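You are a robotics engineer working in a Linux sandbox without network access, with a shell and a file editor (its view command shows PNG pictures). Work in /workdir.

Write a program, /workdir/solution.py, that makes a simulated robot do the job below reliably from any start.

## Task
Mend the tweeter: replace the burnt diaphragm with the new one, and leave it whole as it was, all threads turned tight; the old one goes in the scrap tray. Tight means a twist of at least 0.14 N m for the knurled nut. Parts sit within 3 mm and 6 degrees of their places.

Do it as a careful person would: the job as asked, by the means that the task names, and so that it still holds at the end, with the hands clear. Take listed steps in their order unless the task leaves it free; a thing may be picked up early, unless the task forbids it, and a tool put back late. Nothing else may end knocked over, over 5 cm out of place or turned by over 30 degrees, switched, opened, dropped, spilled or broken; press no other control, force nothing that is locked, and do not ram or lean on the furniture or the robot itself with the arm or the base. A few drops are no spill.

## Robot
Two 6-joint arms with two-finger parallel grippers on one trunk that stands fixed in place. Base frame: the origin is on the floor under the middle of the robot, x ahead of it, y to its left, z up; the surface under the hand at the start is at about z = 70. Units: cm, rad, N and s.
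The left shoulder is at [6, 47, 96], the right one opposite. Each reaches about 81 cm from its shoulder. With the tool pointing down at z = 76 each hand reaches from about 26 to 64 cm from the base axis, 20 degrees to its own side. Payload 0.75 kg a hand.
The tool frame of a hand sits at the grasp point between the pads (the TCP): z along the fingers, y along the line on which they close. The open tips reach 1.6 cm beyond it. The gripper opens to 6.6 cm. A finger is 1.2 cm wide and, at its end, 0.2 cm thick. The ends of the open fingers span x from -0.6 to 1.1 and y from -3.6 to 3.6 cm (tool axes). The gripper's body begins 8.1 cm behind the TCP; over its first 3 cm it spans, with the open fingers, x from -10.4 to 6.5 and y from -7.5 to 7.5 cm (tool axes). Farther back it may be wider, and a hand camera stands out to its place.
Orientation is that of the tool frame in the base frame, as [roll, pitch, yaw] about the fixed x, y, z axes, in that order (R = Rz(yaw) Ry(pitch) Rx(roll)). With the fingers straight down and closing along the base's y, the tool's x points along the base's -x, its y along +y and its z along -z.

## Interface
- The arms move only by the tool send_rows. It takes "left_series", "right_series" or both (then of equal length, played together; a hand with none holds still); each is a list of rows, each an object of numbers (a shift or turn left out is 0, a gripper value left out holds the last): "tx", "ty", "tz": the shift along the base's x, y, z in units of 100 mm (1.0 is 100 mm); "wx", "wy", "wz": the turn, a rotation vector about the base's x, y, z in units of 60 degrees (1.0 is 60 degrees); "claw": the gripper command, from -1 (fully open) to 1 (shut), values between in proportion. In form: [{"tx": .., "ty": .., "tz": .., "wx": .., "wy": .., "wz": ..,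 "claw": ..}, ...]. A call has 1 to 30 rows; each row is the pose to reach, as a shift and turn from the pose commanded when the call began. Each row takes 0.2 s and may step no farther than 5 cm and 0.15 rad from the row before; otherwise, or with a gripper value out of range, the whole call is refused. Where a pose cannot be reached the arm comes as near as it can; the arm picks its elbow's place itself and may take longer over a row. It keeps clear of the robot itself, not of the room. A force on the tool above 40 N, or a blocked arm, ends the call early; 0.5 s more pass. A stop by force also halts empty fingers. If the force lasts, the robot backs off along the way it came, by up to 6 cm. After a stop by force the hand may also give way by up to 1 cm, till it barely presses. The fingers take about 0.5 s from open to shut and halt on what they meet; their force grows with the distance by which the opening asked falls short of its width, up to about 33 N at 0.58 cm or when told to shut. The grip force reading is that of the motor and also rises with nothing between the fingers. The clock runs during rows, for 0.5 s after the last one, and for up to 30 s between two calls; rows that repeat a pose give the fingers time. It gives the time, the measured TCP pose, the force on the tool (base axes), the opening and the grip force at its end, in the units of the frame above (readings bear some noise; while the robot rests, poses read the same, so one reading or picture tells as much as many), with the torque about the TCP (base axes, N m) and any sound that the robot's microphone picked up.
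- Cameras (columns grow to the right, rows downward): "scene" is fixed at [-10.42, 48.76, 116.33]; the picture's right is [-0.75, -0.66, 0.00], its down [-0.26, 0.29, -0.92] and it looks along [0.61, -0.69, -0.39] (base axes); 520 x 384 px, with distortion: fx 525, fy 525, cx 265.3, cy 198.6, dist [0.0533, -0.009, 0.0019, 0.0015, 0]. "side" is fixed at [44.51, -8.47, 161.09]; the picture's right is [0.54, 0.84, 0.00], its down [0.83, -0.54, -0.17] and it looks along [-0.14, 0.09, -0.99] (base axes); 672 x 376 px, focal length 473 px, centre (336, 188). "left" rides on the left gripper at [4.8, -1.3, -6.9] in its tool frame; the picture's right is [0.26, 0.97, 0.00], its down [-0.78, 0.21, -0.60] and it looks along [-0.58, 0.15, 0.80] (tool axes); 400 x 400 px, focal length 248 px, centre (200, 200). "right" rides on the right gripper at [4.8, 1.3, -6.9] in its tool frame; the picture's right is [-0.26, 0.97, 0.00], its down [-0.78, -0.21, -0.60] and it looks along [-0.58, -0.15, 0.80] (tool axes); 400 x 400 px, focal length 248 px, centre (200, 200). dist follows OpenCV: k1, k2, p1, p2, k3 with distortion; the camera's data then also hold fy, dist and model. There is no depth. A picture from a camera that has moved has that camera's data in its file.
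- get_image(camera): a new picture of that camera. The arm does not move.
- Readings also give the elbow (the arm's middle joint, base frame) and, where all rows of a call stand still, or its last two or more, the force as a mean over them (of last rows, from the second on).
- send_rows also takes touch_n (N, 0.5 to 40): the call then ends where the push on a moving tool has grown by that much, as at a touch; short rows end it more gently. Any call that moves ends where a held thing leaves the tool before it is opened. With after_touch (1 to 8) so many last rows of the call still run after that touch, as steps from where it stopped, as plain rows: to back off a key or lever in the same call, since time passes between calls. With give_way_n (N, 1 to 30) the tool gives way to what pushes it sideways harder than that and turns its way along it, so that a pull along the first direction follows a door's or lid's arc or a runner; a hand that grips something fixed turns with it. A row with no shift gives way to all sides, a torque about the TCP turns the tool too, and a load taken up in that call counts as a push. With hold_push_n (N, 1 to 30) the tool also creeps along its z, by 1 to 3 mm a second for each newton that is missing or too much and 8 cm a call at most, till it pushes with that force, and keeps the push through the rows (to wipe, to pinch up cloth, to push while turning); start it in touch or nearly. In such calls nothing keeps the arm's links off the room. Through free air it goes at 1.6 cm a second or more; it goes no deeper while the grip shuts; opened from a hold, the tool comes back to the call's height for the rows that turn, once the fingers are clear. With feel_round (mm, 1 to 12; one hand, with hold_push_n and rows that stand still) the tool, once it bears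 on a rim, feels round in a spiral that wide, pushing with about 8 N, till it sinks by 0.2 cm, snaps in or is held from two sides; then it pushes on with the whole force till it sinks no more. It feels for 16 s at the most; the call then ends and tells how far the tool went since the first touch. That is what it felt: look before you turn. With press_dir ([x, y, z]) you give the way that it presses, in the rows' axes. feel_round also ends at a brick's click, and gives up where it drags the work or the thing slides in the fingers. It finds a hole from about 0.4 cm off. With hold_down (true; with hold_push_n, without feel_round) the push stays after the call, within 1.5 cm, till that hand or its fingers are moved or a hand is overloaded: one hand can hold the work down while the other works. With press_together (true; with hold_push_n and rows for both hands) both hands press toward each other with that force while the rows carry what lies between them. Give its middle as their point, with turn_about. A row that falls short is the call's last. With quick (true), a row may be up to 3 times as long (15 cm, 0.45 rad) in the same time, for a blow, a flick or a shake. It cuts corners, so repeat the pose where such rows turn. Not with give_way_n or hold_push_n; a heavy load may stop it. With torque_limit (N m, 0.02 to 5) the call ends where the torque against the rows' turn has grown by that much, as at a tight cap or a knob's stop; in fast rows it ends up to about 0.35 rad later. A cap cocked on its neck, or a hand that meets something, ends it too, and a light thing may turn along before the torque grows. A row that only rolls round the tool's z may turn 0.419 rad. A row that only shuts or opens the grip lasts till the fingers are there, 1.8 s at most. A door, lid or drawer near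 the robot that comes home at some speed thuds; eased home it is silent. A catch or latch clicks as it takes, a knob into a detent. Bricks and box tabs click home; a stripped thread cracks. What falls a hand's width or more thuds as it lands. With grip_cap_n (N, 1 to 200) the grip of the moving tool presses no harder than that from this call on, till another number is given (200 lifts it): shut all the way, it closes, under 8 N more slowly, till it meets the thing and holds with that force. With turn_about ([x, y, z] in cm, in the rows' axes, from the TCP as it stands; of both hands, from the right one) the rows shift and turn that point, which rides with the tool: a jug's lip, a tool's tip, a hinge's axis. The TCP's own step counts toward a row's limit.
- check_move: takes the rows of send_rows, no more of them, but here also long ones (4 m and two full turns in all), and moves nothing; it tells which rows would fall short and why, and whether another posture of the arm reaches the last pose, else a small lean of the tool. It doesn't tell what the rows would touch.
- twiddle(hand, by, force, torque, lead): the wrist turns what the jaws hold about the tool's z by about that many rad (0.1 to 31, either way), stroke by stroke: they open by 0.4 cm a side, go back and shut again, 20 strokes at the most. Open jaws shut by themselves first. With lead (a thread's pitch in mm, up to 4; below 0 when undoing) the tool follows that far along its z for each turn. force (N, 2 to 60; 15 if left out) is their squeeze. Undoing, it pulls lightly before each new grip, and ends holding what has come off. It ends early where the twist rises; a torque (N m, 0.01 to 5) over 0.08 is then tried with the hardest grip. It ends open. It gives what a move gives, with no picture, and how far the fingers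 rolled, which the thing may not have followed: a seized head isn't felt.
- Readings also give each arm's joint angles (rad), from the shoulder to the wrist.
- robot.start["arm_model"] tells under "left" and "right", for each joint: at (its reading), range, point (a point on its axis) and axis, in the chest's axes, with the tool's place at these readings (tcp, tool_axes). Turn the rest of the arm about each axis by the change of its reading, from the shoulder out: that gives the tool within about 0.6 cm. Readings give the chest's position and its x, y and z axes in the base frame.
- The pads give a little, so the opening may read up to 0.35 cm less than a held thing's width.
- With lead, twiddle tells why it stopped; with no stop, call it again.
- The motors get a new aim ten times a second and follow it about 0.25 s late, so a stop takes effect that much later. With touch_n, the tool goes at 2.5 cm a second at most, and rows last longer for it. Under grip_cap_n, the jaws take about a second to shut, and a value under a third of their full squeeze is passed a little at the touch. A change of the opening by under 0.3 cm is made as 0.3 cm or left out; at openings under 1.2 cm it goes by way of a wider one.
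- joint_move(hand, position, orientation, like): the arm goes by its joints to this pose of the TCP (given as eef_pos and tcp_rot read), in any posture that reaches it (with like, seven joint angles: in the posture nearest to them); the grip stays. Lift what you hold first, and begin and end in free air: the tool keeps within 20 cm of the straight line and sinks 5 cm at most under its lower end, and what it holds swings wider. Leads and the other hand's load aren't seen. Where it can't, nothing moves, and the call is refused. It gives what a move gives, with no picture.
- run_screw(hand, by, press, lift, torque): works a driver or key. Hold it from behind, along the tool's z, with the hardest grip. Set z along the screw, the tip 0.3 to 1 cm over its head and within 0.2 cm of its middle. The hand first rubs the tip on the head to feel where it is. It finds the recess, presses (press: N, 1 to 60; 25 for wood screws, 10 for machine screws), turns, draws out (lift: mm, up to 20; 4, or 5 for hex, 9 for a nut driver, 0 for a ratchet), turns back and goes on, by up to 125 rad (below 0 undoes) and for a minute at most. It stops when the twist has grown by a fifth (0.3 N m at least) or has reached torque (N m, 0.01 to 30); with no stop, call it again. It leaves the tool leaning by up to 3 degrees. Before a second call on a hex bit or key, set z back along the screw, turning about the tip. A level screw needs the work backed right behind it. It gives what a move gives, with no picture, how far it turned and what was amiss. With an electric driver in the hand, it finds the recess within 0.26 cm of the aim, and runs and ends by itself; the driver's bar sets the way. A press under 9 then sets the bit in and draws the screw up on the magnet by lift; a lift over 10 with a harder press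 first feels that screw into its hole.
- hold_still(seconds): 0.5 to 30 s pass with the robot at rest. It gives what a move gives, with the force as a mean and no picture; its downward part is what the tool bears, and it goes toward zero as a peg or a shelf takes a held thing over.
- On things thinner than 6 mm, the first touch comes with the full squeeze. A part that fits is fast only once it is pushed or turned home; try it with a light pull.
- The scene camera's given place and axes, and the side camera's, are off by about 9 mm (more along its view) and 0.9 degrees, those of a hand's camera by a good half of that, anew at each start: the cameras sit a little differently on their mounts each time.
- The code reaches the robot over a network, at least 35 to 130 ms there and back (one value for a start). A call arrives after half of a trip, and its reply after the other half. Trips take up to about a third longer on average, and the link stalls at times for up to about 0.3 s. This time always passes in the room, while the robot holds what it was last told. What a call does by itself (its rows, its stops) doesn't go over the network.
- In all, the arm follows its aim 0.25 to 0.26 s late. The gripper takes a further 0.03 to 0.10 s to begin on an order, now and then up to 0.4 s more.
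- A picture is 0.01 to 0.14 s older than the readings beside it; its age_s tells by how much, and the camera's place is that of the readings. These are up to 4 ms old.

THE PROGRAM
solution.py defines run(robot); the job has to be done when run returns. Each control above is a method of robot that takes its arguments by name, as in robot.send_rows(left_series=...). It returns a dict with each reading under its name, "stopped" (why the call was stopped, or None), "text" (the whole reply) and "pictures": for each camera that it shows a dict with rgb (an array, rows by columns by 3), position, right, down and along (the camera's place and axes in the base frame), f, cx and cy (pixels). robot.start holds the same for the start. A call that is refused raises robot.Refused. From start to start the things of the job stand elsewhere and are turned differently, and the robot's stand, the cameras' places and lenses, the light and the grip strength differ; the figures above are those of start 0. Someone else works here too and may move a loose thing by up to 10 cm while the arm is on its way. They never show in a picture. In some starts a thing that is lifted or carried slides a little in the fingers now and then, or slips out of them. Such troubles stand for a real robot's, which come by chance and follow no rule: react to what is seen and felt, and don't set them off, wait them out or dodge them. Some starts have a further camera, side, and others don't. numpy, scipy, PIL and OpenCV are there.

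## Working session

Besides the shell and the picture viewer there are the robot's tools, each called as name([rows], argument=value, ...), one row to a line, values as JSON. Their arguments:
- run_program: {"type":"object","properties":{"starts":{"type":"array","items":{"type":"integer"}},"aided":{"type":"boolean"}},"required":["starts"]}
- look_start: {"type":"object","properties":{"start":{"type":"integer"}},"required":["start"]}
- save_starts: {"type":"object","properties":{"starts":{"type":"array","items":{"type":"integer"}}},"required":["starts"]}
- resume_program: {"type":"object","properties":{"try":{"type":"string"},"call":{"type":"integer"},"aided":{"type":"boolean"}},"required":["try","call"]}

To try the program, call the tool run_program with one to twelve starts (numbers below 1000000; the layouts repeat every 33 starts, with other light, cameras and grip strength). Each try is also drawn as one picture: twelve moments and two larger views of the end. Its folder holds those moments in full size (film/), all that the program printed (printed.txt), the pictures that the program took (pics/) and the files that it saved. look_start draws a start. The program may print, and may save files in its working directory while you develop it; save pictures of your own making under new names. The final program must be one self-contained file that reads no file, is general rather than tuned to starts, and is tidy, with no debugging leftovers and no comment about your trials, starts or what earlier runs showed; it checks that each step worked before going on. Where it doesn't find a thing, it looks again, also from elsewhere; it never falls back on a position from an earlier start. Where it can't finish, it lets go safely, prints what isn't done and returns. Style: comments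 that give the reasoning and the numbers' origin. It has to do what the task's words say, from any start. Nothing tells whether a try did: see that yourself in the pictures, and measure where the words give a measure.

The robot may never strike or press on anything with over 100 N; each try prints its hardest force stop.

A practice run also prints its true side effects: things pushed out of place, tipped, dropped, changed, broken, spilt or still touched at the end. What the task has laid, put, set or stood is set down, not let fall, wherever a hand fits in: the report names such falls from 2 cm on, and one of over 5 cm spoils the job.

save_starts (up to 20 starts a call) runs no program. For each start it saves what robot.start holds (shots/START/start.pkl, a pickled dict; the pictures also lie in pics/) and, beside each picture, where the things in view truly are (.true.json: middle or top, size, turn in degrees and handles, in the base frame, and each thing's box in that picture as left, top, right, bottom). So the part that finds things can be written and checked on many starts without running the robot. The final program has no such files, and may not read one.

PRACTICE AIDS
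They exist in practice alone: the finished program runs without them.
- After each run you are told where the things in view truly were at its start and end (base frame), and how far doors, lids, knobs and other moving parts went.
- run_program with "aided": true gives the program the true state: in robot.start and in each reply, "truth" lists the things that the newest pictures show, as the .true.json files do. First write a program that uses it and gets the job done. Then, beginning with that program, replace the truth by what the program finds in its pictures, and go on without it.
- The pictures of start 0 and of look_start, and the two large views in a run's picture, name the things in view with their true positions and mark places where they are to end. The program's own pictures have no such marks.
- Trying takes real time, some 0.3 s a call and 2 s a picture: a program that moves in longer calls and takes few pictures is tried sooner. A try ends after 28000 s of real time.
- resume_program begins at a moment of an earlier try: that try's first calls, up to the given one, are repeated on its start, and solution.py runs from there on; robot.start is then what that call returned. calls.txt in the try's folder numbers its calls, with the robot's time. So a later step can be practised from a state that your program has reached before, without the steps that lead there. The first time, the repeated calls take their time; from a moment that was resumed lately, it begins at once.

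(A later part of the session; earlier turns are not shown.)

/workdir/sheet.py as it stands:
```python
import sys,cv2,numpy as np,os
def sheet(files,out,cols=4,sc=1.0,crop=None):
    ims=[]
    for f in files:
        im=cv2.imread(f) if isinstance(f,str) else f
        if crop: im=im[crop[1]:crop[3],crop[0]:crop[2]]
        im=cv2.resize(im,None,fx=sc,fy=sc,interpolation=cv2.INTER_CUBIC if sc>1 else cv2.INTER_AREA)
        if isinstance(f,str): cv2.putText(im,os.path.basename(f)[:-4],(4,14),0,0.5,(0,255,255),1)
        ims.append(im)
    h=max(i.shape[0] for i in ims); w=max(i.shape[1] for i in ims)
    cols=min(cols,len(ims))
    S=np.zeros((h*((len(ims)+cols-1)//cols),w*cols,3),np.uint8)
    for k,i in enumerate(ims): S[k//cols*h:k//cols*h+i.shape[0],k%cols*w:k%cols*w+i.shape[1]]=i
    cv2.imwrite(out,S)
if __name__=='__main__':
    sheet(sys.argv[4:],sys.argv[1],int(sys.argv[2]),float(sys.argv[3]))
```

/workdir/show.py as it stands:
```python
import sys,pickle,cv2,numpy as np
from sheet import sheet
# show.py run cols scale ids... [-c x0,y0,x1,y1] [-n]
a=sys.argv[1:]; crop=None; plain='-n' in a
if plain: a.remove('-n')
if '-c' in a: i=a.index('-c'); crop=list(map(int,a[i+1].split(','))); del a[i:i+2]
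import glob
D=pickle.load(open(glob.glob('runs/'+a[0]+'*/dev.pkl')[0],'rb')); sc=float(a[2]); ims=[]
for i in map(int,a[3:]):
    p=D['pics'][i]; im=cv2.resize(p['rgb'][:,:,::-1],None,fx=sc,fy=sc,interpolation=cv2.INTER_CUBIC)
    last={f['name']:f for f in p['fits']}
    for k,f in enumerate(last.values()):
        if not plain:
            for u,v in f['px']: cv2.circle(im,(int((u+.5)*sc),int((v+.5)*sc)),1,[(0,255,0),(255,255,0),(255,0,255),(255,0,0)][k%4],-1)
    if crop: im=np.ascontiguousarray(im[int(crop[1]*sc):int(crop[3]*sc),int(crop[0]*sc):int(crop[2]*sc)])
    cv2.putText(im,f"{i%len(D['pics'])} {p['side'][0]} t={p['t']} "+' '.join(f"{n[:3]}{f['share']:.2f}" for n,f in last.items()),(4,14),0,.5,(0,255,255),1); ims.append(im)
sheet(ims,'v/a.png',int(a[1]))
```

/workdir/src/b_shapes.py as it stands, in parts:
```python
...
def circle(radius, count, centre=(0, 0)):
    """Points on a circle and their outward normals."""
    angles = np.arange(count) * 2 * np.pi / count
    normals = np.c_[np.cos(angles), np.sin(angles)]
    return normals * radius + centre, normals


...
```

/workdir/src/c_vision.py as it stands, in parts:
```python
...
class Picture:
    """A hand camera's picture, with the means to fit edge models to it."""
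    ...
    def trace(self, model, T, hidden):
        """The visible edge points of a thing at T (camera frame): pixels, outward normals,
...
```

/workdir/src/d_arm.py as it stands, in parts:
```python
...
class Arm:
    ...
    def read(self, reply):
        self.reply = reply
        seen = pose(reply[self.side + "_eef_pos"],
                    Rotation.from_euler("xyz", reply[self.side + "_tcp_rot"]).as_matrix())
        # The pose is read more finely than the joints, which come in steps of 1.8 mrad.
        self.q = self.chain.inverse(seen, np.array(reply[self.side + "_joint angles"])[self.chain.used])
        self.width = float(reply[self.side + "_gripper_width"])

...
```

run_program(starts=[4,0], aided=true)

```text
start 4: the program ran to its end; ended at 294 s after 175 calls; force stops 0; side effects: none; picture: runs/010_start4/film.png
truly, at the start (base frame, cm): new diaphragm middle [38.2, -20.3, 72.0], turned -13.0 degrees; black back cover middle [38.5, -2.0, 76.0], turned -90.0 degrees; knurled nut middle [38.5, 1.0, 77.5], turned -90.0 degrees; knurled nut middle [38.5, -5.0, 77.5], turned -90.0 degrees; burnt diaphragm middle [38.5, -2.0, 75.2], turned -90.0 degrees; scrap top [39.5, 13.0, 71.6], turned -90.0 degrees; scrap tray middle [39.5, 13.0, 72.6], turned -90.0 degrees; tweeter leaflet middle [56.0, -2.0, 84.5], turned -90.0 degrees; driver magnet middle [38.5, -2.0, 74.6], turned -90.0 degrees; service board middle [46.0, -2.0, 71.0], turned -90.0 degrees; small yellow t-shirt middle [36.2, -42.1, 72.6], its own corners (two of the hem, then the upper outer ends) [[38.0, -42.9, 70.1], [34.6, -37.1, 70.1], [32.4, -33.4, 70.5], [42.8, -49.4, 70.1]], the middle of its top edge [36.1, -30.6, 70.1], 24% lying open
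truly, at the end (base frame, cm): new diaphragm middle [38.2, -20.3, 72.0], turned -13.0 degrees; black back cover middle [30.4, -14.9, 71.9], turned -90.0 degrees; knurled nut middle [29.7, -7.9, 71.9], turned -146.0 degrees; knurled nut middle [37.9, -11.5, 71.9], turned -130.0 degrees; burnt diaphragm middle [39.4, 12.8, 72.4], turned 90.0 degrees; scrap top [39.4, 13.0, 71.6], turned -90.0 degrees; scrap tray middle [39.4, 13.0, 72.6], turned -90.0 degrees; driver magnet middle [38.5, -1.9, 74.6], turned -90.0 degrees; small yellow t-shirt middle [36.2, -42.1, 72.6], its own corners (two of the hem, then the upper outer ends) [[38.0, -42.9, 70.1], [34.6, -37.1, 70.1], [32.4, -33.4, 70.5], [42.8, -49.4, 70.1]], the middle of its top edge [36.1, -30.6, 70.1], 24% lying open; service board middle [46.0, -2.0, 71.0], turned -90.0 degrees; tweeter leaflet middle [56.0, -2.0, 84.5], turned -90.0 degrees; paint brush middle [61.0, -38.0, 70.8], turned 5.0 degrees
mm [ 2.  -2.   1.8] deg [-0.4 -0.4  0.3]
   #170 t=287.5 push to [ 0.99 14.61  1.83] tool [ 1.14 14.45  2.33] w4.68 g33.0 F[-7.2, 6.5, 11.3] M[0.47, 0.4, -0.03] lag[  1   7  -9  -1 -11   2]
   #173 t=None pic 33 l magnet not seen [(0.39, 88), (0.35, 97)]
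   #173 t=None pic 33 burnt diaphragm (in the tray) 0.00/0 0.00/0 NOT SEEN at [ 1.15 14.84  0.4 ] y-179.8 t0.0  true [ 0.9  14.7   0.35] y180 t0
Looking again: the burnt diaphragm is not where it was.
   #175 t=None pic 34 l magnet 0.97/92 innov mm [-0.3  0.9  0.2] deg [0.1 0.3 0. ]
Traceback (most recent call last):
  File "solution.py", line 1347, in run
    checkpoint(job,k); job.bring(thing,place)
                       ~~~~~~~~~^^^^^^^^^^^^^
  File "solution.py", line 1172, in bring
    arm, grasp, target, at = self.room.plan(self.arms, thing, place)
                             ~~~~~~~~~~~~~~^^^^^^^^^^^^^^^^^^^^^^^^^
  File "solution.py", line 1258, in <lambda>
    old=getattr(cls,name,None); setattr(cls,name,lambda s,*a,**k:f(old,s,*a,**k))
                                                                 ~^^^^^^^^^^^^^^
  File "solution.py", line 1313, in _
    r=old(s,arms,thing,place); print(f'{hd()} PLAN {thing.name} {place}: {r[0].side} grasp yaw {np.degrees(yaw_of(thing.pose@r[1])):.0f} lean {180-np.degrees(tilt_of(r[1])):.0f} -> {fmt(r[2])} {r[3]}'); return r
  File "solution.py", line 933, in plan
    raise Trouble(f"no hand can bring the {thing.name} {place}")
<run_path>.Trouble: no hand can bring the burnt diaphragm in the tray
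Traceback (most recent call last):
  File "solution.py", line 1347, in run
    checkpoint(job,k); job.bring(thing,place)
                       ~~~~~~~~~^^^^^^^^^^^^^
  File "solution.py", line 1172, in bring
    arm, grasp, target, at = self.room.plan(self.arms, thing, place)
                             ~~~~~~~~~~~~~~^^^^^^^^^^^^^^^^^^^^^^^^^
  File "solution.py", line 1258, in <lambda>
    old=getattr(cls,name,None); setattr(cls,name,lambda s,*a,**k:f(old,s,*a,**k))
                                                                 ~^^^^^^^^^^^^^^
  File "solution.py", line 1313, in _
    r=old(s,arms,thing,place); print(f'{hd()} PLAN {thing.name} {place}: {r[0].side} grasp yaw {np.degrees(yaw_of(thing.pose@r[1])):.0f} lean {180-np.degrees(tilt_of(r[1])):.0f} -> {fmt(r[2])} {r[3]}'); return r
  File "solution.py", line 933, in plan
    raise Trouble(f"no hand can bring the {thing.name} {place}")
<run_path>.Trouble: no hand can bring the burnt diaphragm in the tray

start 0: the program ran to its end; ended at 191 s after 102 calls; force stops 0; side effects: none; picture: runs/010_start0/film.png
truly, at the start (base frame, cm): new diaphragm middle [43.6, -17.2, 72.0], turned 96.0 degrees; black back cover middle [43.5, -2.0, 76.0], turned -90.0 degrees; knurled nut middle [43.5, 1.0, 77.5], turned -90.0 degrees; knurled nut middle [43.5, -5.0, 77.5], turned -90.0 degrees; burnt diaphragm middle [43.5, -2.0, 75.2], turned -90.0 degrees; scrap top [44.5, 13.0, 71.6], turned -90.0 degrees; scrap tray middle [44.5, 13.0, 72.6], turned -90.0 degrees; driver magnet middle [43.5, -2.0, 74.6], turned -90.0 degrees; small yellow t-shirt middle [41.2, -42.1, 72.6], its own corners (two of the hem, then the upper outer ends) [[43.0, -42.9, 70.1], [39.6, -37.1, 70.1], [37.4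, -33.4, 70.5], [47.8, -49.4, 70.1]], the middle of its top edge [41.1, -30.6, 70.1], 24% lying open; tweeter leaflet middle [61.0, -2.0, 84.5], turned -90.0 degrees; service board middle [51.0, -2.0, 71.0], turned -90.0 degrees; paint brush middle [66.0, -38.0, 70.8], turned 5.0 degrees
truly, at the end (base frame, cm): new diaphragm middle [43.6, -17.2, 72.0], turned 96.0 degrees; black back cover middle [43.5, -2.0, 76.0], turned -90.0 degrees; knurled nut middle [43.5, 1.0, 77.6], turned -176.0 degrees; knurled nut middle [37.9, -10.6, 71.9], turned -147.0 degrees; burnt diaphragm middle [43.5, -2.0, 75.2], turned -90.0 degrees; scrap top [44.5, 13.0, 71.6], turned -90.0 degrees; scrap tray middle [44.5, 13.0, 72.6], turned -90.0 degrees; driver magnet middle [43.5, -2.0, 74.6], turned -90.0 degrees; tweeter leaflet middle [61.0, -2.0, 84.5], turned -90.0 degrees; service board middle [51.0, -2.0, 71.0], turned -90.0 degrees; small yellow t-shirt middle [41.2, -42.1, 72.6], its own corners (two of the hem, then the upper outer ends) [[43.0, -42.9, 70.1], [39.6, -37.1, 70.1], [37.4, -33.4, 70.5], [47.8, -49.4, 70.1]], the middle of its top edge [41.1, -30.6, 70.1], 24% lying open
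23, 0.04] lag[  1 -36   4   0  -8  -3]
   #96 t=175.7 roll -2.84 tool [-0.    3.06  8.44] w2.05 g33.2 F[-2.4, 3.6, -5.5] M[0.09, -0.01, -0.08] lag[  0 -27 -10  -1   1  15]
   #97 t=179.9 roll 2.85 tool [0.14 2.82 8.91] w0.0 g22.2 F[-0.2, 0.9, 0.5] M[-0.01, -0.03, 0.0] lag[ -1 -27   6  -1  -5  -3]
   #98 t=181.2 shut tool [0.18 2.76 9.13] w0.0 g22.5 F[-5.7, 7.0, -1.8] M[-0.17, -0.05, -0.02] lag[  1 -37  13  -2 -13  -2]
Looking again: the fingers didn't close on the left nut.
   #102 t=None pic 19 l magnet 0.89/46 innov mm [ 0.4 -0.5  0.9] deg [ 0.1  0.  -0.3]
Traceback (most recent call last):
  File "solution.py", line 1347, in run
    checkpoint(job,k); job.bring(thing,place)
                       ~~~~~~~~~^^^^^^^^^^^^^
  File "solution.py", line 1172, in bring
    arm, grasp, target, at = self.room.plan(self.arms, thing, place)
                             ~~~~~~~~~~~~~~^^^^^^^^^^^^^^^^^^^^^^^^^
  File "solution.py", line 1258, in <lambda>
    old=getattr(cls,name,None); setattr(cls,name,lambda s,*a,**k:f(old,s,*a,**k))
                                                                 ~^^^^^^^^^^^^^^
  File "solution.py", line 1313, in _
    r=old(s,arms,thing,place); print(f'{hd()} PLAN {thing.name} {place}: {r[0].side} grasp yaw {np.degrees(yaw_of(thing.pose@r[1])):.0f} lean {180-np.degrees(tilt_of(r[1])):.0f} -> {fmt(r[2])} {r[3]}'); return r
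  File "solution.py", line 933, in plan
    raise Trouble(f"no hand can bring the {thing.name} {place}")
<run_path>.Trouble: no hand can bring the left nut aside
Traceback (most recent call last):
  File "solution.py", line 1347, in run
    checkpoint(job,k); job.bring(thing,place)
                       ~~~~~~~~~^^^^^^^^^^^^^
  File "solution.py", line 1172, in bring
    arm, grasp, target, at = self.room.plan(self.arms, thing, place)
                             ~~~~~~~~~~~~~~^^^^^^^^^^^^^^^^^^^^^^^^^
  File "solution.py", line 1258, in <lambda>
    old=getattr(cls,name,None); setattr(cls,name,lambda s,*a,**k:f(old,s,*a,**k))
                                                                 ~^^^^^^^^^^^^^^
  File "solution.py", line 1313, in _
    r=old(s,arms,thing,place); print(f'{hd()} PLAN {thing.name} {place}: {r[0].side} grasp yaw {np.degrees(yaw_of(thing.pose@r[1])):.0f} lean {180-np.degrees(tilt_of(r[1])):.0f} -> {fmt(r[2])} {r[3]}'); return r
  File "solution.py", line 933, in plan
    raise Trouble(f"no hand can bring the {thing.name} {place}")
<run_path>.Trouble: no hand can bring the left nut aside
```

```bash
cd /workdir && grep -v '^  File\|^    [a-z~ ]*[~^]' runs/010_start0/printed.txt | cut -c1-190 | head -90
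```

```text
fingers 0.9305555555555556
fingers 0.8194444444444444
   #6 t=None pic 1 r magnet 1.00/21 innov mm [-6.9  8.8  7.1] deg [-0.1 -0.2  2.7]
   #8 t=None pic 2 r magnet 0.86/63 innov mm [  8.5 -12.6  -5.2] deg [1.4 1.  0. ]
   #10 t=None pic 3 r magnet 0.76/86 innov mm [-1.1 -0.1 -1. ] deg [-0.3 -0.   0. ]
   #12 t=None pic 4 r magnet 0.75/60 innov mm [-0.1  0.5  0.6] deg [ 0.4 -0.3  0. ]
   #14 t=None pic 5 r magnet 0.82/40 innov mm [-1.2 -1.3  0.9] deg [-0.1  0.3 -0.1]
fingers 0.9420289855072463
fingers 0.8611111111111112
   #19 t=None pic 7 l magnet not seen [(0.45, 20), (0.52, 25)]
   #21 t=None pic 8 l magnet 0.87/54 innov mm [3.8 5.4 2.7] deg [ 1.5  1.3 -2.5]
   #23 t=None pic 9 l magnet 0.81/79 innov mm [-0.6  0.1 -0.5] deg [ 0.1 -0.3 -0.1]
   #25 t=None pic 10 l magnet 0.75/57 innov mm [-0.3  0.2  0.1] deg [-0.2 -0.1 -0. ]
   #27 t=None pic 11 l magnet 1.00/31 innov mm [-0.4  0.3  1.1] deg [ 0.1  0.2 -0.1]
=== checkpoint 0 at call 27 t=None
#27 t=None PLAN right nut aside: right grasp yaw 60 lean 0 -> [-5.3 -8.5  0. ] y-0.0 t0.0 aside
   #30 t=None pic 12 r magnet 0.79/52 innov mm [ 0.8  1.3 -0.4] deg [0.1 0.1 0.1]
   #32 t=47.5 settle True calls 1 miss mm [-1.1 -0.5  0.9] deg [-0.2  0.1  0.1]
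   #33 t=None pic 13 r magnet 0.73/45 innov mm [-0.1 -0.3  0. ] deg [-0.1  0.   0. ]
   #34 t=48.7 settle True calls 1 miss mm [0.1 0.8 0.7] deg [ 0.2 -0.4  0.1]
   #35 t=51.9 roll 2.84 tool [ 0.08 -3.05  7.57] w2.05 g32.4 F[3.4, 6.5, 0.1] M[-0.21, 0.06, 0.06] lag[ -1 -26 -14  -1   9   7]
   #36 t=53.2 shut tool [ 0.08 -3.05  7.57] w2.05 g33.3 F[-5.0, -3.9, 0.0] M[0.17, -0.05, 0.01] lag[ -3 -27 -12   0   2  -3]
   #37 t=56.9 roll -2.84 tool [ 0.11 -3.05  7.64] w2.05 g33.1 F[-3.4, -2.9, 0.5] M[0.12, 0.11, -0.06] lag[ -2 -25 -12  -2   1 -10]
   #38 t=61.6 roll 2.85 tool [ 0.18 -2.95  7.78] w2.05 g33.0 F[0.8, 2.2, 0.5] M[-0.18, 0.01, -0.02] lag[ -3 -25  -7  -2   0   2]
   #39 t=62.8 shut tool [ 0.18 -2.95  7.78] w2.05 g33.2 F[-6.0, -5.2, -3.9] M[0.07, -0.24, 0.03] lag[ -3 -27 -12   0   2  -3]
   #40 t=66.5 roll -2.83 tool [ 0.21 -3.01  7.86] w2.05 g32.9 F[-4.5, -3.5, -2.2] M[-0.07, 0.2, -0.01] lag[ -2 -26 -11   0  -2 -18]
   #41 t=71.5 roll 2.85 tool [ 0.18 -2.86  7.82] w2.05 g33.7 F[-0.7, 2.2, 0.5] M[-0.07, -0.04, 0.04] lag[ -3 -26 -11  -4   3   4]
   #42 t=72.8 shut tool [ 0.18 -2.86  7.82] w2.07 g32.7 F[-4.6, -4.3, 0.1] M[-0.06, -0.25, 0.01] lag[ -3 -27 -12  -1   1  -1]
   #43 t=76.5 roll -2.84 tool [ 0.28 -2.95  7.88] w2.07 g33.3 F[-7.4, -5.6, 0.7] M[0.1, -0.03, 0.01] lag[ -1 -26 -11   0   0 -13]
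   #50 t=84.3 settle True calls 6 miss mm [ 0.1  0.1 -0.4] deg [-0.4 -0.9  0.2]
   #51 t=88.8 roll 2.85 tool [ 0.15 -3.12  7.93] w2.07 g32.8 F[6.9, 7.8, 2.2] M[-0.17, 0.24, 0.0] lag[  0 -28  -8   2   3   2]
   #52 t=90.0 shut tool [ 0.15 -3.12  7.94] w2.07 g33.1 F[0.1, -0.1, -1.0] M[-0.02, 0.03, 0.02] lag[ -2 -28  -8   0  -1  -2]
   #53 t=93.7 roll -2.84 tool [ 0.08 -3.11  8.  ] w2.07 g32.4 F[0.8, 2.0, -0.6] M[-0.26, 0.19, 0.0] lag[ -3 -27  -7  -2  -5 -13]
   #54 t=97.9 roll 2.84 tool [ 0.16 -3.    8.27] w2.07 g33.2 F[-3.7, -0.9, 0.3] M[-0.19, -0.11, 0.02] lag[ -2 -26   0  -4 -10   9]
   #55 t=99.2 shut tool [ 0.16 -3.    8.26] w2.07 g32.6 F[-7.2, -6.8, -2.3] M[0.2, -0.17, 0.01] lag[ -3 -27  -9   2   1  -3]
   #56 t=102.8 roll -2.84 tool [ 0.19 -3.03  8.3 ] w2.07 g33.0 F[2.8, 4.5, 0.2] M[-0.28, 0.11, -0.02] lag[  0 -27  -8  -3  -1  -9]
   #57 t=107.5 roll 2.85 tool [ 0.23 -2.86  8.47] w2.05 g33.4 F[4.9, 7.4, 1.4] M[-0.02, 0.28, 0.01] lag[ -3 -28   0   1  -5  -3]
   #58 t=108.7 shut tool [ 0.23 -2.86  8.47] w2.05 g33.4 F[-7.0, -6.4, -4.7] M[0.19, -0.09, -0.02] lag[ -1 -28  -7  -2  -2  -2]
   #59 t=112.4 roll -2.83 tool [ 0.34 -2.94  8.53] w2.05 g33.2 F[0.2, 0.5, -1.6] M[-0.26, 0.1, -0.03] lag[  0 -28  -5   1  -4 -17]
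   #63 t=116.8 settle True calls 3 miss mm [ 0.  -0.2  0.4] deg [-0.1  0.2 -0.1]
   #64 t=121.2 roll 2.85 tool [ 0.06 -3.14  8.03] w2.05 g32.5 F[8.5, 9.3, 0.5] M[-0.18, 0.11, 0.03] lag[  0 -47  -6   1   4   2]
   #65 t=122.5 shut tool [ 0.06 -3.14  8.03] w2.05 g33.0 F[5.9, 7.5, 3.2] M[-0.11, 0.26, 0.0] lag[ -1 -28  -7   0   2  -1]
   #66 t=126.1 roll -2.84 tool [ 0.01 -3.09  8.12] w2.05 g33.4 F[3.6, 4.5, 0.5] M[-0.13, 0.13, 0.0] lag[ -2 -26  -7   0   1 -13]
   #67 t=127.2 push to [ 0.01 -3.09  8.62] tool [ 0.04 -3.09  8.53] w2.05 g32.9 F[1.8, 2.7, -4.6] M[0.14, -0.13, 0.04] lag[  0 -53 -13  -3   6   6]
   #68 t=128.8 push to [ 0.04 -3.09  9.74] tool [ 0.09 -3.09  9.79] w2.05 g33.0 F[1.3, 1.2, -3.4] M[0.17, -0.15, 0.01] lag[ -1 -46 -21   1  14  -3]
   #69 t=None pic 14 r magnet 0.78/40 innov mm [-0.3  0.2 -0.2] deg [-0.1 -0.1  1.1]
   #69 t=None pic 14 right nut (in the hand) 0.74/35 0.74/35 [ 0.08 -3.02  7.75] y1.0 t1.1 d[-0.    0.02  0.02]  true [ 0.1 -3.   7.8] y98 t1
   #71 t=None pic 15 r magnet not seen [(0.0, 0), (0.0, 0)]
   #71 t=None pic 15 right nut (in the hand) 0.66/35 0.66/35 [-5.38 -8.19  1.01] y-0.1 t0.4 d[ 0.08  0.09 -0.19]  true [-5.7 -8.2  1.1] y-57 t1
   #72 t=136.9 settle True calls 1 miss mm [-1.8  1.4  0.8] deg [-0.1 -0.2  0.1]
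   #73 t=138.6 push to [-5.37 -8.49  1.91] tool [-5.27 -8.6   2.07] w2.05 g33.5 F[-1.9, -3.2, 8.0] M[-0.18, 0.16, 0.0] lag[ 5  0 -8 -6 -5  5]
   #76 t=None pic 16 r magnet 0.72/18 innov mm [ 0.6  0.3 -0.6] deg [-0.   0.3 -0.2]
   #76 t=None pic 16 right nut (aside) 0.73/51 0.73/51 [-5.23 -8.64 -0.14] y-0.2 t0.2 d[-0.02 -0.03 -0.14]  true [-5.6 -8.6  0. ] y-57 t0
=== checkpoint 1 at call 76 t=None
#76 t=None PLAN left nut aside: left grasp yaw -30 lean 0 -> [-8.5 12.5  0. ] y-0.0 t0.0 aside
   #79 t=None pic 17 l magnet 0.85/54 innov mm [ 0.3 -0.7 -0.8] deg [-0.1 -0.2  0.4]
   #81 t=None pic 18 l magnet 0.91/53 innov mm [-0.2 -0.2 -0.2] deg [-0.1  0.   0. ]
   #90 t=158.7 settle True calls 9 miss mm [ 0.5  0.4 -0.5] deg [ 0.1 -0.1  0. ]
   #91 t=161.6 roll 2.83 tool [-0.    3.07  7.95] w2.07 g33.0 F[10.2, -12.3, -0.4] M[0.08, 0.19, 0.25] lag[  1 -45 -15   2   6 -21]
   #92 t=162.9 shut tool [-0.01  3.09  7.95] w2.07 g33.1 F[2.7, -3.2, -0.1] M[-0.14, -0.1, 0.02] lag[  1 -30  -8  -1   3   1]
   #93 t=166.5 roll -2.84 tool [-0.01  3.18  8.01] w2.05 g33.2 F[4.4, -3.1, 2.0] M[0.2, 0.33, -0.04] lag[  1 -29  -7   1  -2  14]
   #94 t=170.8 roll 2.85 tool [0.08 3.04 8.33] w2.05 g32.9 F[7.6, -9.3, 4.6] M[0.31, 0.14, 0.01] lag[  1 -28   2   1  -6   0]
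   #95 t=172.0 shut tool [0.06 3.06 8.35] w2.05 g32.9 F[-8.0, 9.3, -6.8] M[-0.14, -0.23, 0.04] lag[  1 -36   4   0  -8  -3]
   #96 t=175.7 roll -2.84 tool [-0.    3.06  8.44] w2.05 g33.2 F[-2.4, 3.6, -5.5] M[0.09, -0.01, -0.08] lag[  0 -27 -10  -1   1  15]
   #97 t=179.9 roll 2.85 tool [0.14 2.82 8.91] w0.0 g22.2 F[-0.2, 0.9, 0.5] M[-0.01, -0.03, 0.0] lag[ -1 -27   6  -1  -5  -3]
   #98 t=181.2 shut tool [0.18 2.76 9.13] w0.0 g22.5 F[-5.7, 7.0, -1.8] M[-0.17, -0.05, -0.02] lag[  1 -37  13  -2 -13  -2]
Looking again: the fingers didn't close on the left nut.
   #102 t=None pic 19 l magnet 0.89/46 innov mm [ 0.4 -0.5  0.9] deg [ 0.1  0.  -0.3]
Traceback (most recent call last):
<run_path>.Trouble: no hand can bring the left nut aside
Traceback (most recent call last):
<run_path>.Trouble: no hand can bring the left nut aside
```

```bash
cd /workdir && grep -v ' roll \| shut ' runs/010_start4/printed.txt | cut -c1-190 | sed -n '14,100p'
```

```text
   #27 t=None pic 11 l magnet 0.96/45 innov mm [-1.1  0.8 -0.6] deg [ 0.2  0.4 -0. ]
=== checkpoint 0 at call 27 t=None
#27 t=None PLAN right nut aside: right grasp yaw 60 lean 0 -> [-0.5 -9.5  0. ] y-0.0 t0.0 aside
   #30 t=None pic 12 r magnet 0.77/56 innov mm [0.6 0.9 0.2] deg [ 0.2 -0.2  0.1]
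   #31 t=41.5 settle True calls 1 miss mm [-0.3  0.2 -0.8] deg [ 0.4  0.6 -0.4]
   #34 t=44.7 settle True calls 2 miss mm [-0.8 -0.7 -0.4] deg [-0.1  0.2  0. ]
   #35 t=None pic 13 r magnet 0.78/49 innov mm [0.3 0.  0.1] deg [0. 0. 0.]
   #37 t=46.7 settle True calls 2 miss mm [-0.5 -0.5 -0.9] deg [-0.1 -0.   0. ]
   #49 t=76.2 settle True calls 2 miss mm [-0.2  0.7  0.3] deg [0.3 0.  0.1]
   #60 t=105.7 settle True calls 1 miss mm [-0.2  0.5  0.4] deg [ 0.3 -0.1  0.1]
   #64 t=115.8 push to [-0.16 -3.16  8.56] tool [-0.13 -3.17  8.52] w2.05 g32.7 F[3.6, 4.2, -4.3] M[0.18, -0.09, -0.06] lag[ -2 -49 -10   3   7  -1]
   #65 t=117.1 push to [-0.13 -3.17  9.68] tool [-0.05 -3.1   9.74] w2.05 g32.8 F[-0.4, 0.8, -5.1] M[0.17, -0.15, 0.02] lag[ -1 -47 -19  -3   9   1]
   #66 t=None pic 14 r magnet 0.80/40 innov mm [-0.1  0.2 -0.2] deg [0.1 0.  0.6]
   #66 t=None pic 14 right nut (in the hand) 0.74/35 0.71/35 [ 0.05 -2.99  7.76] y0.6 t1.8 d[-0.07 -0.02  0.01]  true [ 0.1 -2.9  7.8] y116 t0
   #68 t=None pic 15 r magnet not seen [(0.41, 22), (0.38, 24)]
   #68 t=None pic 15 right nut (in the hand) 0.64/36 0.64/36 [-0.06 -9.26  0.93] y-0.4 t4.2 d[ 0.18  0.2  -0.27]  true [-0.4 -9.4  1.2] y-41 t1
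   #69 t=124.3 settle True calls 1 miss mm [-1.3 -0.6  0.8] deg [-0.3  0.2  0.1]
   #70 t=125.9 push to [-0.51 -9.4   1.94] tool [-0.29 -9.24  2.06] w2.05 g33.5 F[-2.1, -4.1, 3.0] M[-0.1, 0.18, -0.02] lag[  2  -4 -10  -2  -5  -2]
   #73 t=None pic 16 r magnet 0.62/21 innov mm [-0.5 -0.6  0.4] deg [-0.1 -0.  -0. ]
   #73 t=None pic 16 right nut (aside) 0.27/52 0.78/51 [-0.47 -9.62  0.02] y-0.1 t1.2 d[-0.2  -0.29  0.02]  true [-0.6 -9.5  0. ] y-40 t0
=== checkpoint 1 at call 73 t=None
#73 t=None PLAN left nut aside: right grasp yaw 60 lean 0 -> [-8.5 -5.5  0. ] y-0.0 t0.0 aside
   #75 t=None pic 17 r magnet 0.75/32 innov mm [0.4 1.1 0.8] deg [ 0.2 -0.4 -0.3]
   #76 t=132.3 settle True calls 1 miss mm [ 0.9  0.1 -2.2] deg [ 0.2  0.1 -0.1]
   #81 t=137.6 settle True calls 4 miss mm [-0.7  0.7  0.5] deg [0.3 0.4 0.1]
   #82 t=None pic 18 r magnet 0.74/34 innov mm [0.1 0.  0.5] deg [ 0.  -0.2 -0. ]
   #86 t=141.4 settle True calls 4 miss mm [ 0.4  0.2 -1.2] deg [0.1 0.2 0.2]
   #100 t=172.8 settle True calls 4 miss mm [ 0.9 -0.4 -0. ] deg [-0.2  0.  -0.1]
   #112 t=202.6 settle True calls 2 miss mm [0.1 0.3 0.6] deg [ 0.  -0.   0.1]
   #116 t=212.7 push to [-0.11  3.02  8.5 ] tool [-0.08  3.06  8.36] w2.05 g32.9 F[-1.3, -1.2, -4.3] M[0.18, -0.07, 0.0] lag[ -1 -60 -17   1   5   2]
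   #117 t=214.3 push to [-0.08  3.06  9.62] tool [0.07 3.26 9.66] w2.05 g32.7 F[-1.0, -0.1, -3.6] M[0.22, -0.12, -0.02] lag[  0 -60 -12  -1   7   1]
   #118 t=None pic 19 r magnet 1.00/42 innov mm [-1.  -1.  -0.7] deg [-0.3  0.2 -0.6]
   #118 t=None pic 19 left nut (in the hand) 0.79/34 0.79/34 [-0.02  3.19  7.65] y-0.5 t3.8 d[-0.03  0.01 -0.02]  true [0.2 3.2 7.8] y100 t1
   #121 t=None pic 20 r magnet 0.64/25 innov mm [1.7 1.  2.8] deg [ 0.3 -0.2 -0. ]
   #121 t=None pic 20 left nut (in the hand) 0.80/35 [-8.07 -4.87  1.14] y0.0 t3.9 d[ 0.13  0.13 -0.37]  true [-8.5 -5.3  1.1] y-56 t3
   #123 t=223.8 settle True calls 2 miss mm [-0.1 -0.6 -1. ] deg [ 0.7 -0.3 -0.2]
   #124 t=225.3 push to [-8.5  -5.38  2.01] tool [-8.46 -5.34  2.29] w2.05 g32.9 F[-0.8, -3.0, 13.3] M[-0.34, 0.22, 0.02] lag[  1  -2   8  -3 -21   4]
   #127 t=None pic 21 r magnet 0.61/31 innov mm [-0.1  0.3 -0.4] deg [ 0.  0. -0.]
   #127 t=None pic 21 left nut (aside) 0.69/51 0.69/51 [-8.58 -5.67  0.11] y0.1 t1.3 d[-0.11 -0.2   0.11]  true [-8.9 -6.   0. ] y-56 t0
=== checkpoint 2 at call 127 t=None
#127 t=None PLAN cover aside: right grasp yaw 90 lean 0 -> [ -8.5 -13.5   0. ] y-0.0 t0.0 aside
   #129 t=None pic 22 r magnet 0.89/57 innov mm [-1.6 -1.  -3.2] deg [-0.3  0.3  0. ]
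   #132 t=234.7 settle True calls 3 miss mm [-0.7  0.8 -3.4] deg [ 0.3  0.  -0.3]
   #134 t=None pic 23 r magnet 0.89/37 innov mm [ 0.2 -0.1  0.2] deg [ 0.  0. -0.]
   #136 t=240.8 push to [0.06 0.33 9.71] tool [0.03 0.3  9.75] w4.71 g33.2 F[1.5, 2.5, -4.8] M[0.16, -0.11, -0.03] lag[  0 -56 -10  -2   4   1]
   #137 t=None pic 24 r magnet 0.89/37 innov mm [-0.3  0.1 -0.4] deg [ 0.  0. -0.]
   #137 t=None pic 24 cover (in the hand) 0.99/78 [-0.   -0.07  7.72] y0.5 t0.2 d[ 0.01 -0.06  0.03]  true [ 0.   -0.1   7.65] y1 t0
   #139 t=None pic 25 r magnet 0.83/23 innov mm [-1.9 -4.8  0.9] deg [-0.4  0.2 -0.1]
   #139 t=None pic 25 cover (in the hand) 0.95/78 [ -8.62 -14.19   1.41] y0.1 t0.2 d[-0.  0.  0.]  true [ -8.4  -13.8    1.05] y-0 t1
   #140 t=246.3 settle True calls 1 miss mm [-0.9 -0.4 -0.7] deg [-0.2  0.1  0. ]
   #141 t=247.9 push to [ -8.51 -13.13   1.68] tool [ -8.4  -13.03   2.31] w4.71 g33.3 F[-7.9, -12.0, 22.1] M[0.01, 0.58, 0.1] lag[  3  16 -13  -1 -12   6]
   #144 t=None pic 26 r magnet 0.92/25 innov mm [-0.6 -0.3  0.8] deg [-0.1  0.1  0.1]
   #144 t=None pic 26 cover (aside) 1.00/91 [ -8.41 -13.43   0.39] y0.1 t0.6 d[-0.03 -0.04  0.39]  true [ -8.2  -13.    -0.05] y-0 t0
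   #146 t=None pic 27 r magnet 0.91/58 innov mm [0.  1.8 0.5] deg [0.2 0.2 0.1]
   #148 t=None pic 28 r magnet 0.95/55 innov mm [1.  0.1 0.4] deg [ 0.1 -0.1  0. ]
=== checkpoint 3 at call 148 t=None
#148 t=None PLAN burnt diaphragm in the tray: left grasp yaw 90 lean 0 -> [ 1.  15.   0.4] y180.0 t0.0 in the tray
   #151 t=None pic 29 l magnet 0.92/71 innov mm [ 0.3 -2.1  0.3] deg [-0.  -0.4 -0.3]
   #154 t=264.4 settle True calls 3 miss mm [-0.5  0.2 -1.5] deg [ 0.  -0.2 -0.2]
   #160 t=271.4 settle True calls 5 miss mm [ 0.1 -0.7  1.5] deg [ 0.  -0.3 -0.1]
   #161 t=None pic 30 l magnet 0.76/41 innov mm [-0.1 -0.6  0.3] deg [ 0.  -0.1 -0. ]
   #163 t=275.8 push to [-0.03  0.41  9.54] tool [-0.09  0.53  9.32] w4.68 g33.0 F[-0.2, 0.0, -4.0] M[-0.14, -0.12, -0.02] lag[ -2 -55 -13   1   3   0]
   #164 t=None pic 31 l magnet 0.89/45 innov mm [ 0.5 -0.1 -0.2] deg [ 0.  -0.   0.3]
   #164 t=None pic 31 burnt diaphragm (in the hand) 0.97/72 [-0.06  0.14  7.57] y0.1 t0.6 d[-0.    0.03  0.11]  true [0.   0.1  7.55] y-0 t1
   #167 t=None pic 32 l magnet not seen [(0.29, 82), (0.28, 82)]
   #167 t=None pic 32 burnt diaphragm (in the hand) 0.97/72 [ 0.94 15.55  3.03] y179.8 t0.6 d[-0.   -0.01 -0.  ]  true [ 0.8  15.4   2.85] y180 t1
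   #169 t=286.1 settle True calls 2 miss mm [ 2.  -2.   1.8] deg [-0.4 -0.4  0.3]
   #170 t=287.5 push to [ 0.99 14.61  1.83] tool [ 1.14 14.45  2.33] w4.68 g33.0 F[-7.2, 6.5, 11.3] M[0.47, 0.4, -0.03] lag[  1   7  -9  -1 -11   2]
   #173 t=None pic 33 l magnet not seen [(0.39, 88), (0.35, 97)]
   #173 t=None pic 33 burnt diaphragm (in the tray) 0.00/0 0.00/0 NOT SEEN at [ 1.15 14.84  0.4 ] y-179.8 t0.0  true [ 0.9  14.7   0.35] y180 t0
Looking again: the burnt diaphragm is not where it was.
   #175 t=None pic 34 l magnet 0.97/92 innov mm [-0.3  0.9  0.2] deg [0.1 0.3 0. ]
Traceback (most recent call last):
  File "solution.py", line 1347, in run
    checkpoint(job,k); job.bring(thing,place)
                       ~~~~~~~~~^^^^^^^^^^^^^
  File "solution.py", line 1172, in bring
    arm, grasp, target, at = self.room.plan(self.arms, thing, place)
                             ~~~~~~~~~~~~~~^^^^^^^^^^^^^^^^^^^^^^^^^
  File "solution.py", line 1258, in <lambda>
    old=getattr(cls,name,None); setattr(cls,name,lambda s,*a,**k:f(old,s,*a,**k))
                                                                 ~^^^^^^^^^^^^^^
  File "solution.py", line 1313, in _
    r=old(s,arms,thing,place); print(f'{hd()} PLAN {thing.name} {place}: {r[0].side} grasp yaw {np.degrees(yaw_of(thing.pose@r[1])):.0f} lean {180-np.degrees(tilt_of(r[1])):.0f} -> {fmt(r[2]
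  File "solution.py", line 933, in plan
    raise Trouble(f"no hand can bring the {thing.name} {place}")
<run_path>.Trouble: no hand can bring the burnt diaphragm in the tray
```

```bash
cd /workdir && python3 show.py 010_start4 4 1.25 14 15 16 20 21 24 25 26 29 31 32 33
```

```text
(no output)
```

View /workdir/v/a.png

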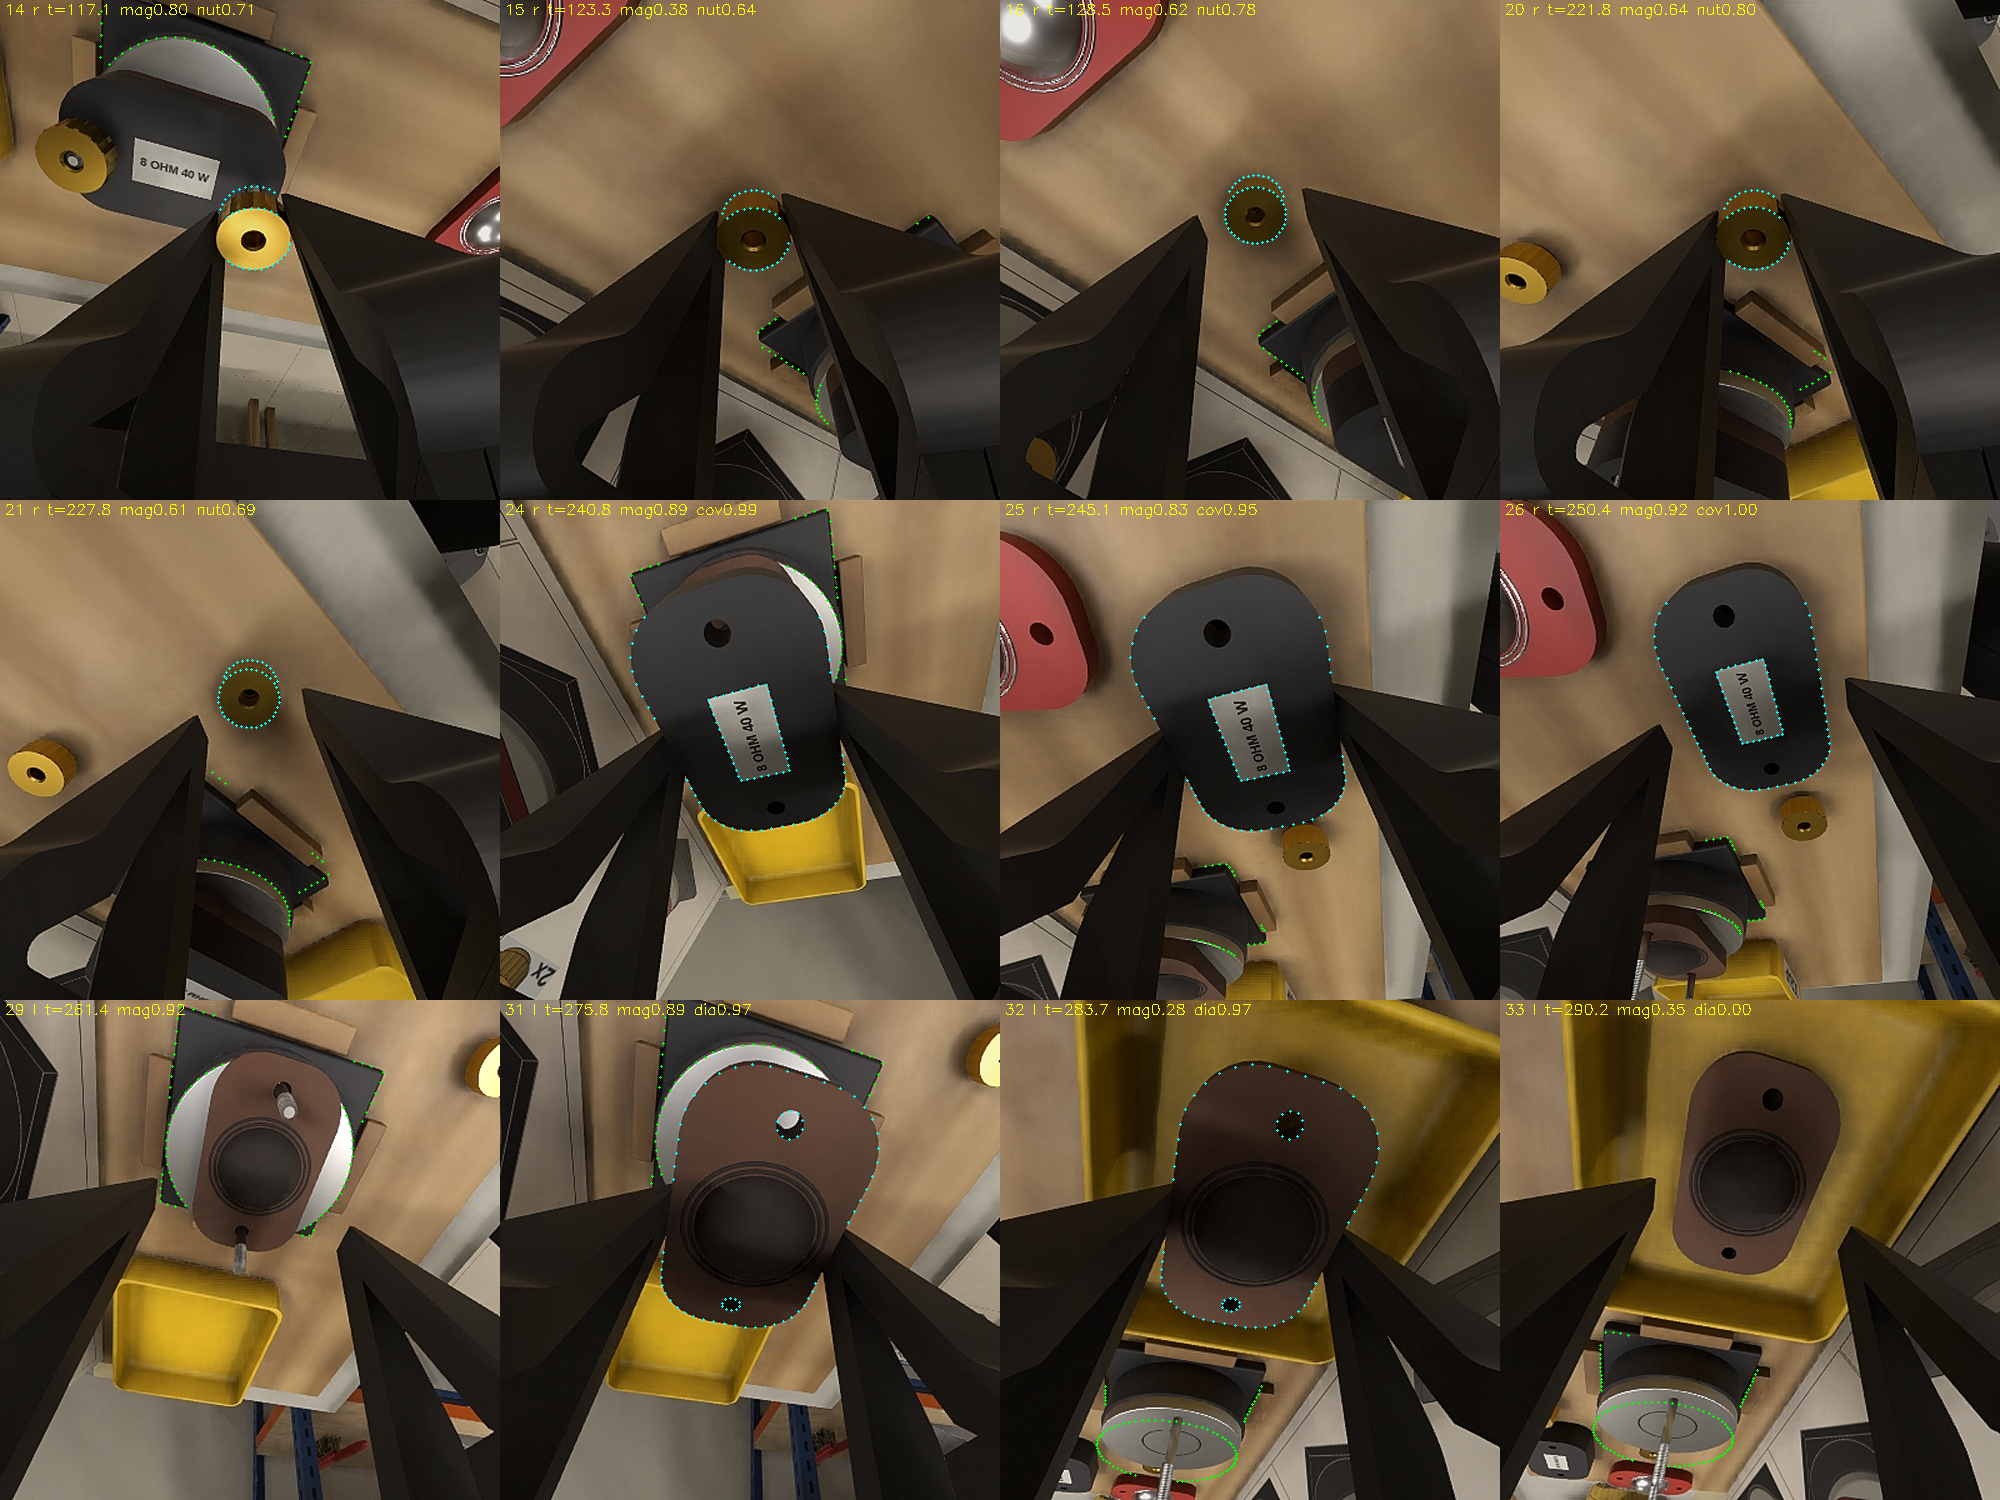

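```bash
cd /workdir && cat > lib.py <<'E'
import pickle,json,glob,sys,time,numpy as np
for f in sorted(glob.glob('/workdir/src/[a-g]_*.py')): exec(open(f).read())
from sheet import sheet
np.set_printoptions(precision=2,suppress=True,linewidth=200)
def load(run): return pickle.load(open(glob.glob(f'/workdir/runs/{run}*/dev.pkl')[0],'rb'))
def pic(p):
    P=Picture(dict(rgb=p['rgb'],f=p['f'],cx=p['centre'][0]+.5,cy=p['centre'][1]+.5)); P.camera=p['camera']; return P
def draw(P,sets,sc=2,crop=None,text=''):
    im=cv2.resize(P.rgb[:,:,::-1],None,fx=sc,fy=sc,interpolation=cv2.INTER_CUBIC)
    for k,px in enumerate(sets):
        for u,v in px: cv2.circle(im,(int((u+.5)*sc),int((v+.5)*sc)),1,[(0,255,0),(255,0,255),(255,255,0),(255,0,0)][k%4],-1)
    if crop is not None: im=np.ascontiguousarray(im[int(crop[1]*sc):int(crop[3]*sc),int(crop[0]*sc):int(crop[2]*sc)])
    cv2.putText(im,text,(4,14),0,.5,(0,255,255),1); return im
E
python3 - <<'E'
from lib import *
print({tuple(sorted(k for k in pickle.load(open(f'shots/{s}/start.pkl','rb'))['pictures'][c] )) for s in range(33) for c in ('left','right')})
print({(pickle.load(open(f'shots/{s}/start.pkl','rb'))['pictures'][c]['f']) for s in range(33) for c in ('left','right')})
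D=load('010_start4'); ims=[]
for i in (32,33,25,20):
    p=D['pics'][i]; P=pic(p); f=[f for f in p['fits'] if f['name']=='magnet_edges'][0]
    ims.append(draw(P,[P.trace(magnet_edges,f['prior'],None)[0]],4,(30,220,290,400),str(i)))
sheet(ims,'v/a.png',2)
E
```

```text
{('age_s', 'along', 'cx', 'cy', 'down', 'f', 'position', 'rgb', 'right')}
{247.7}
```

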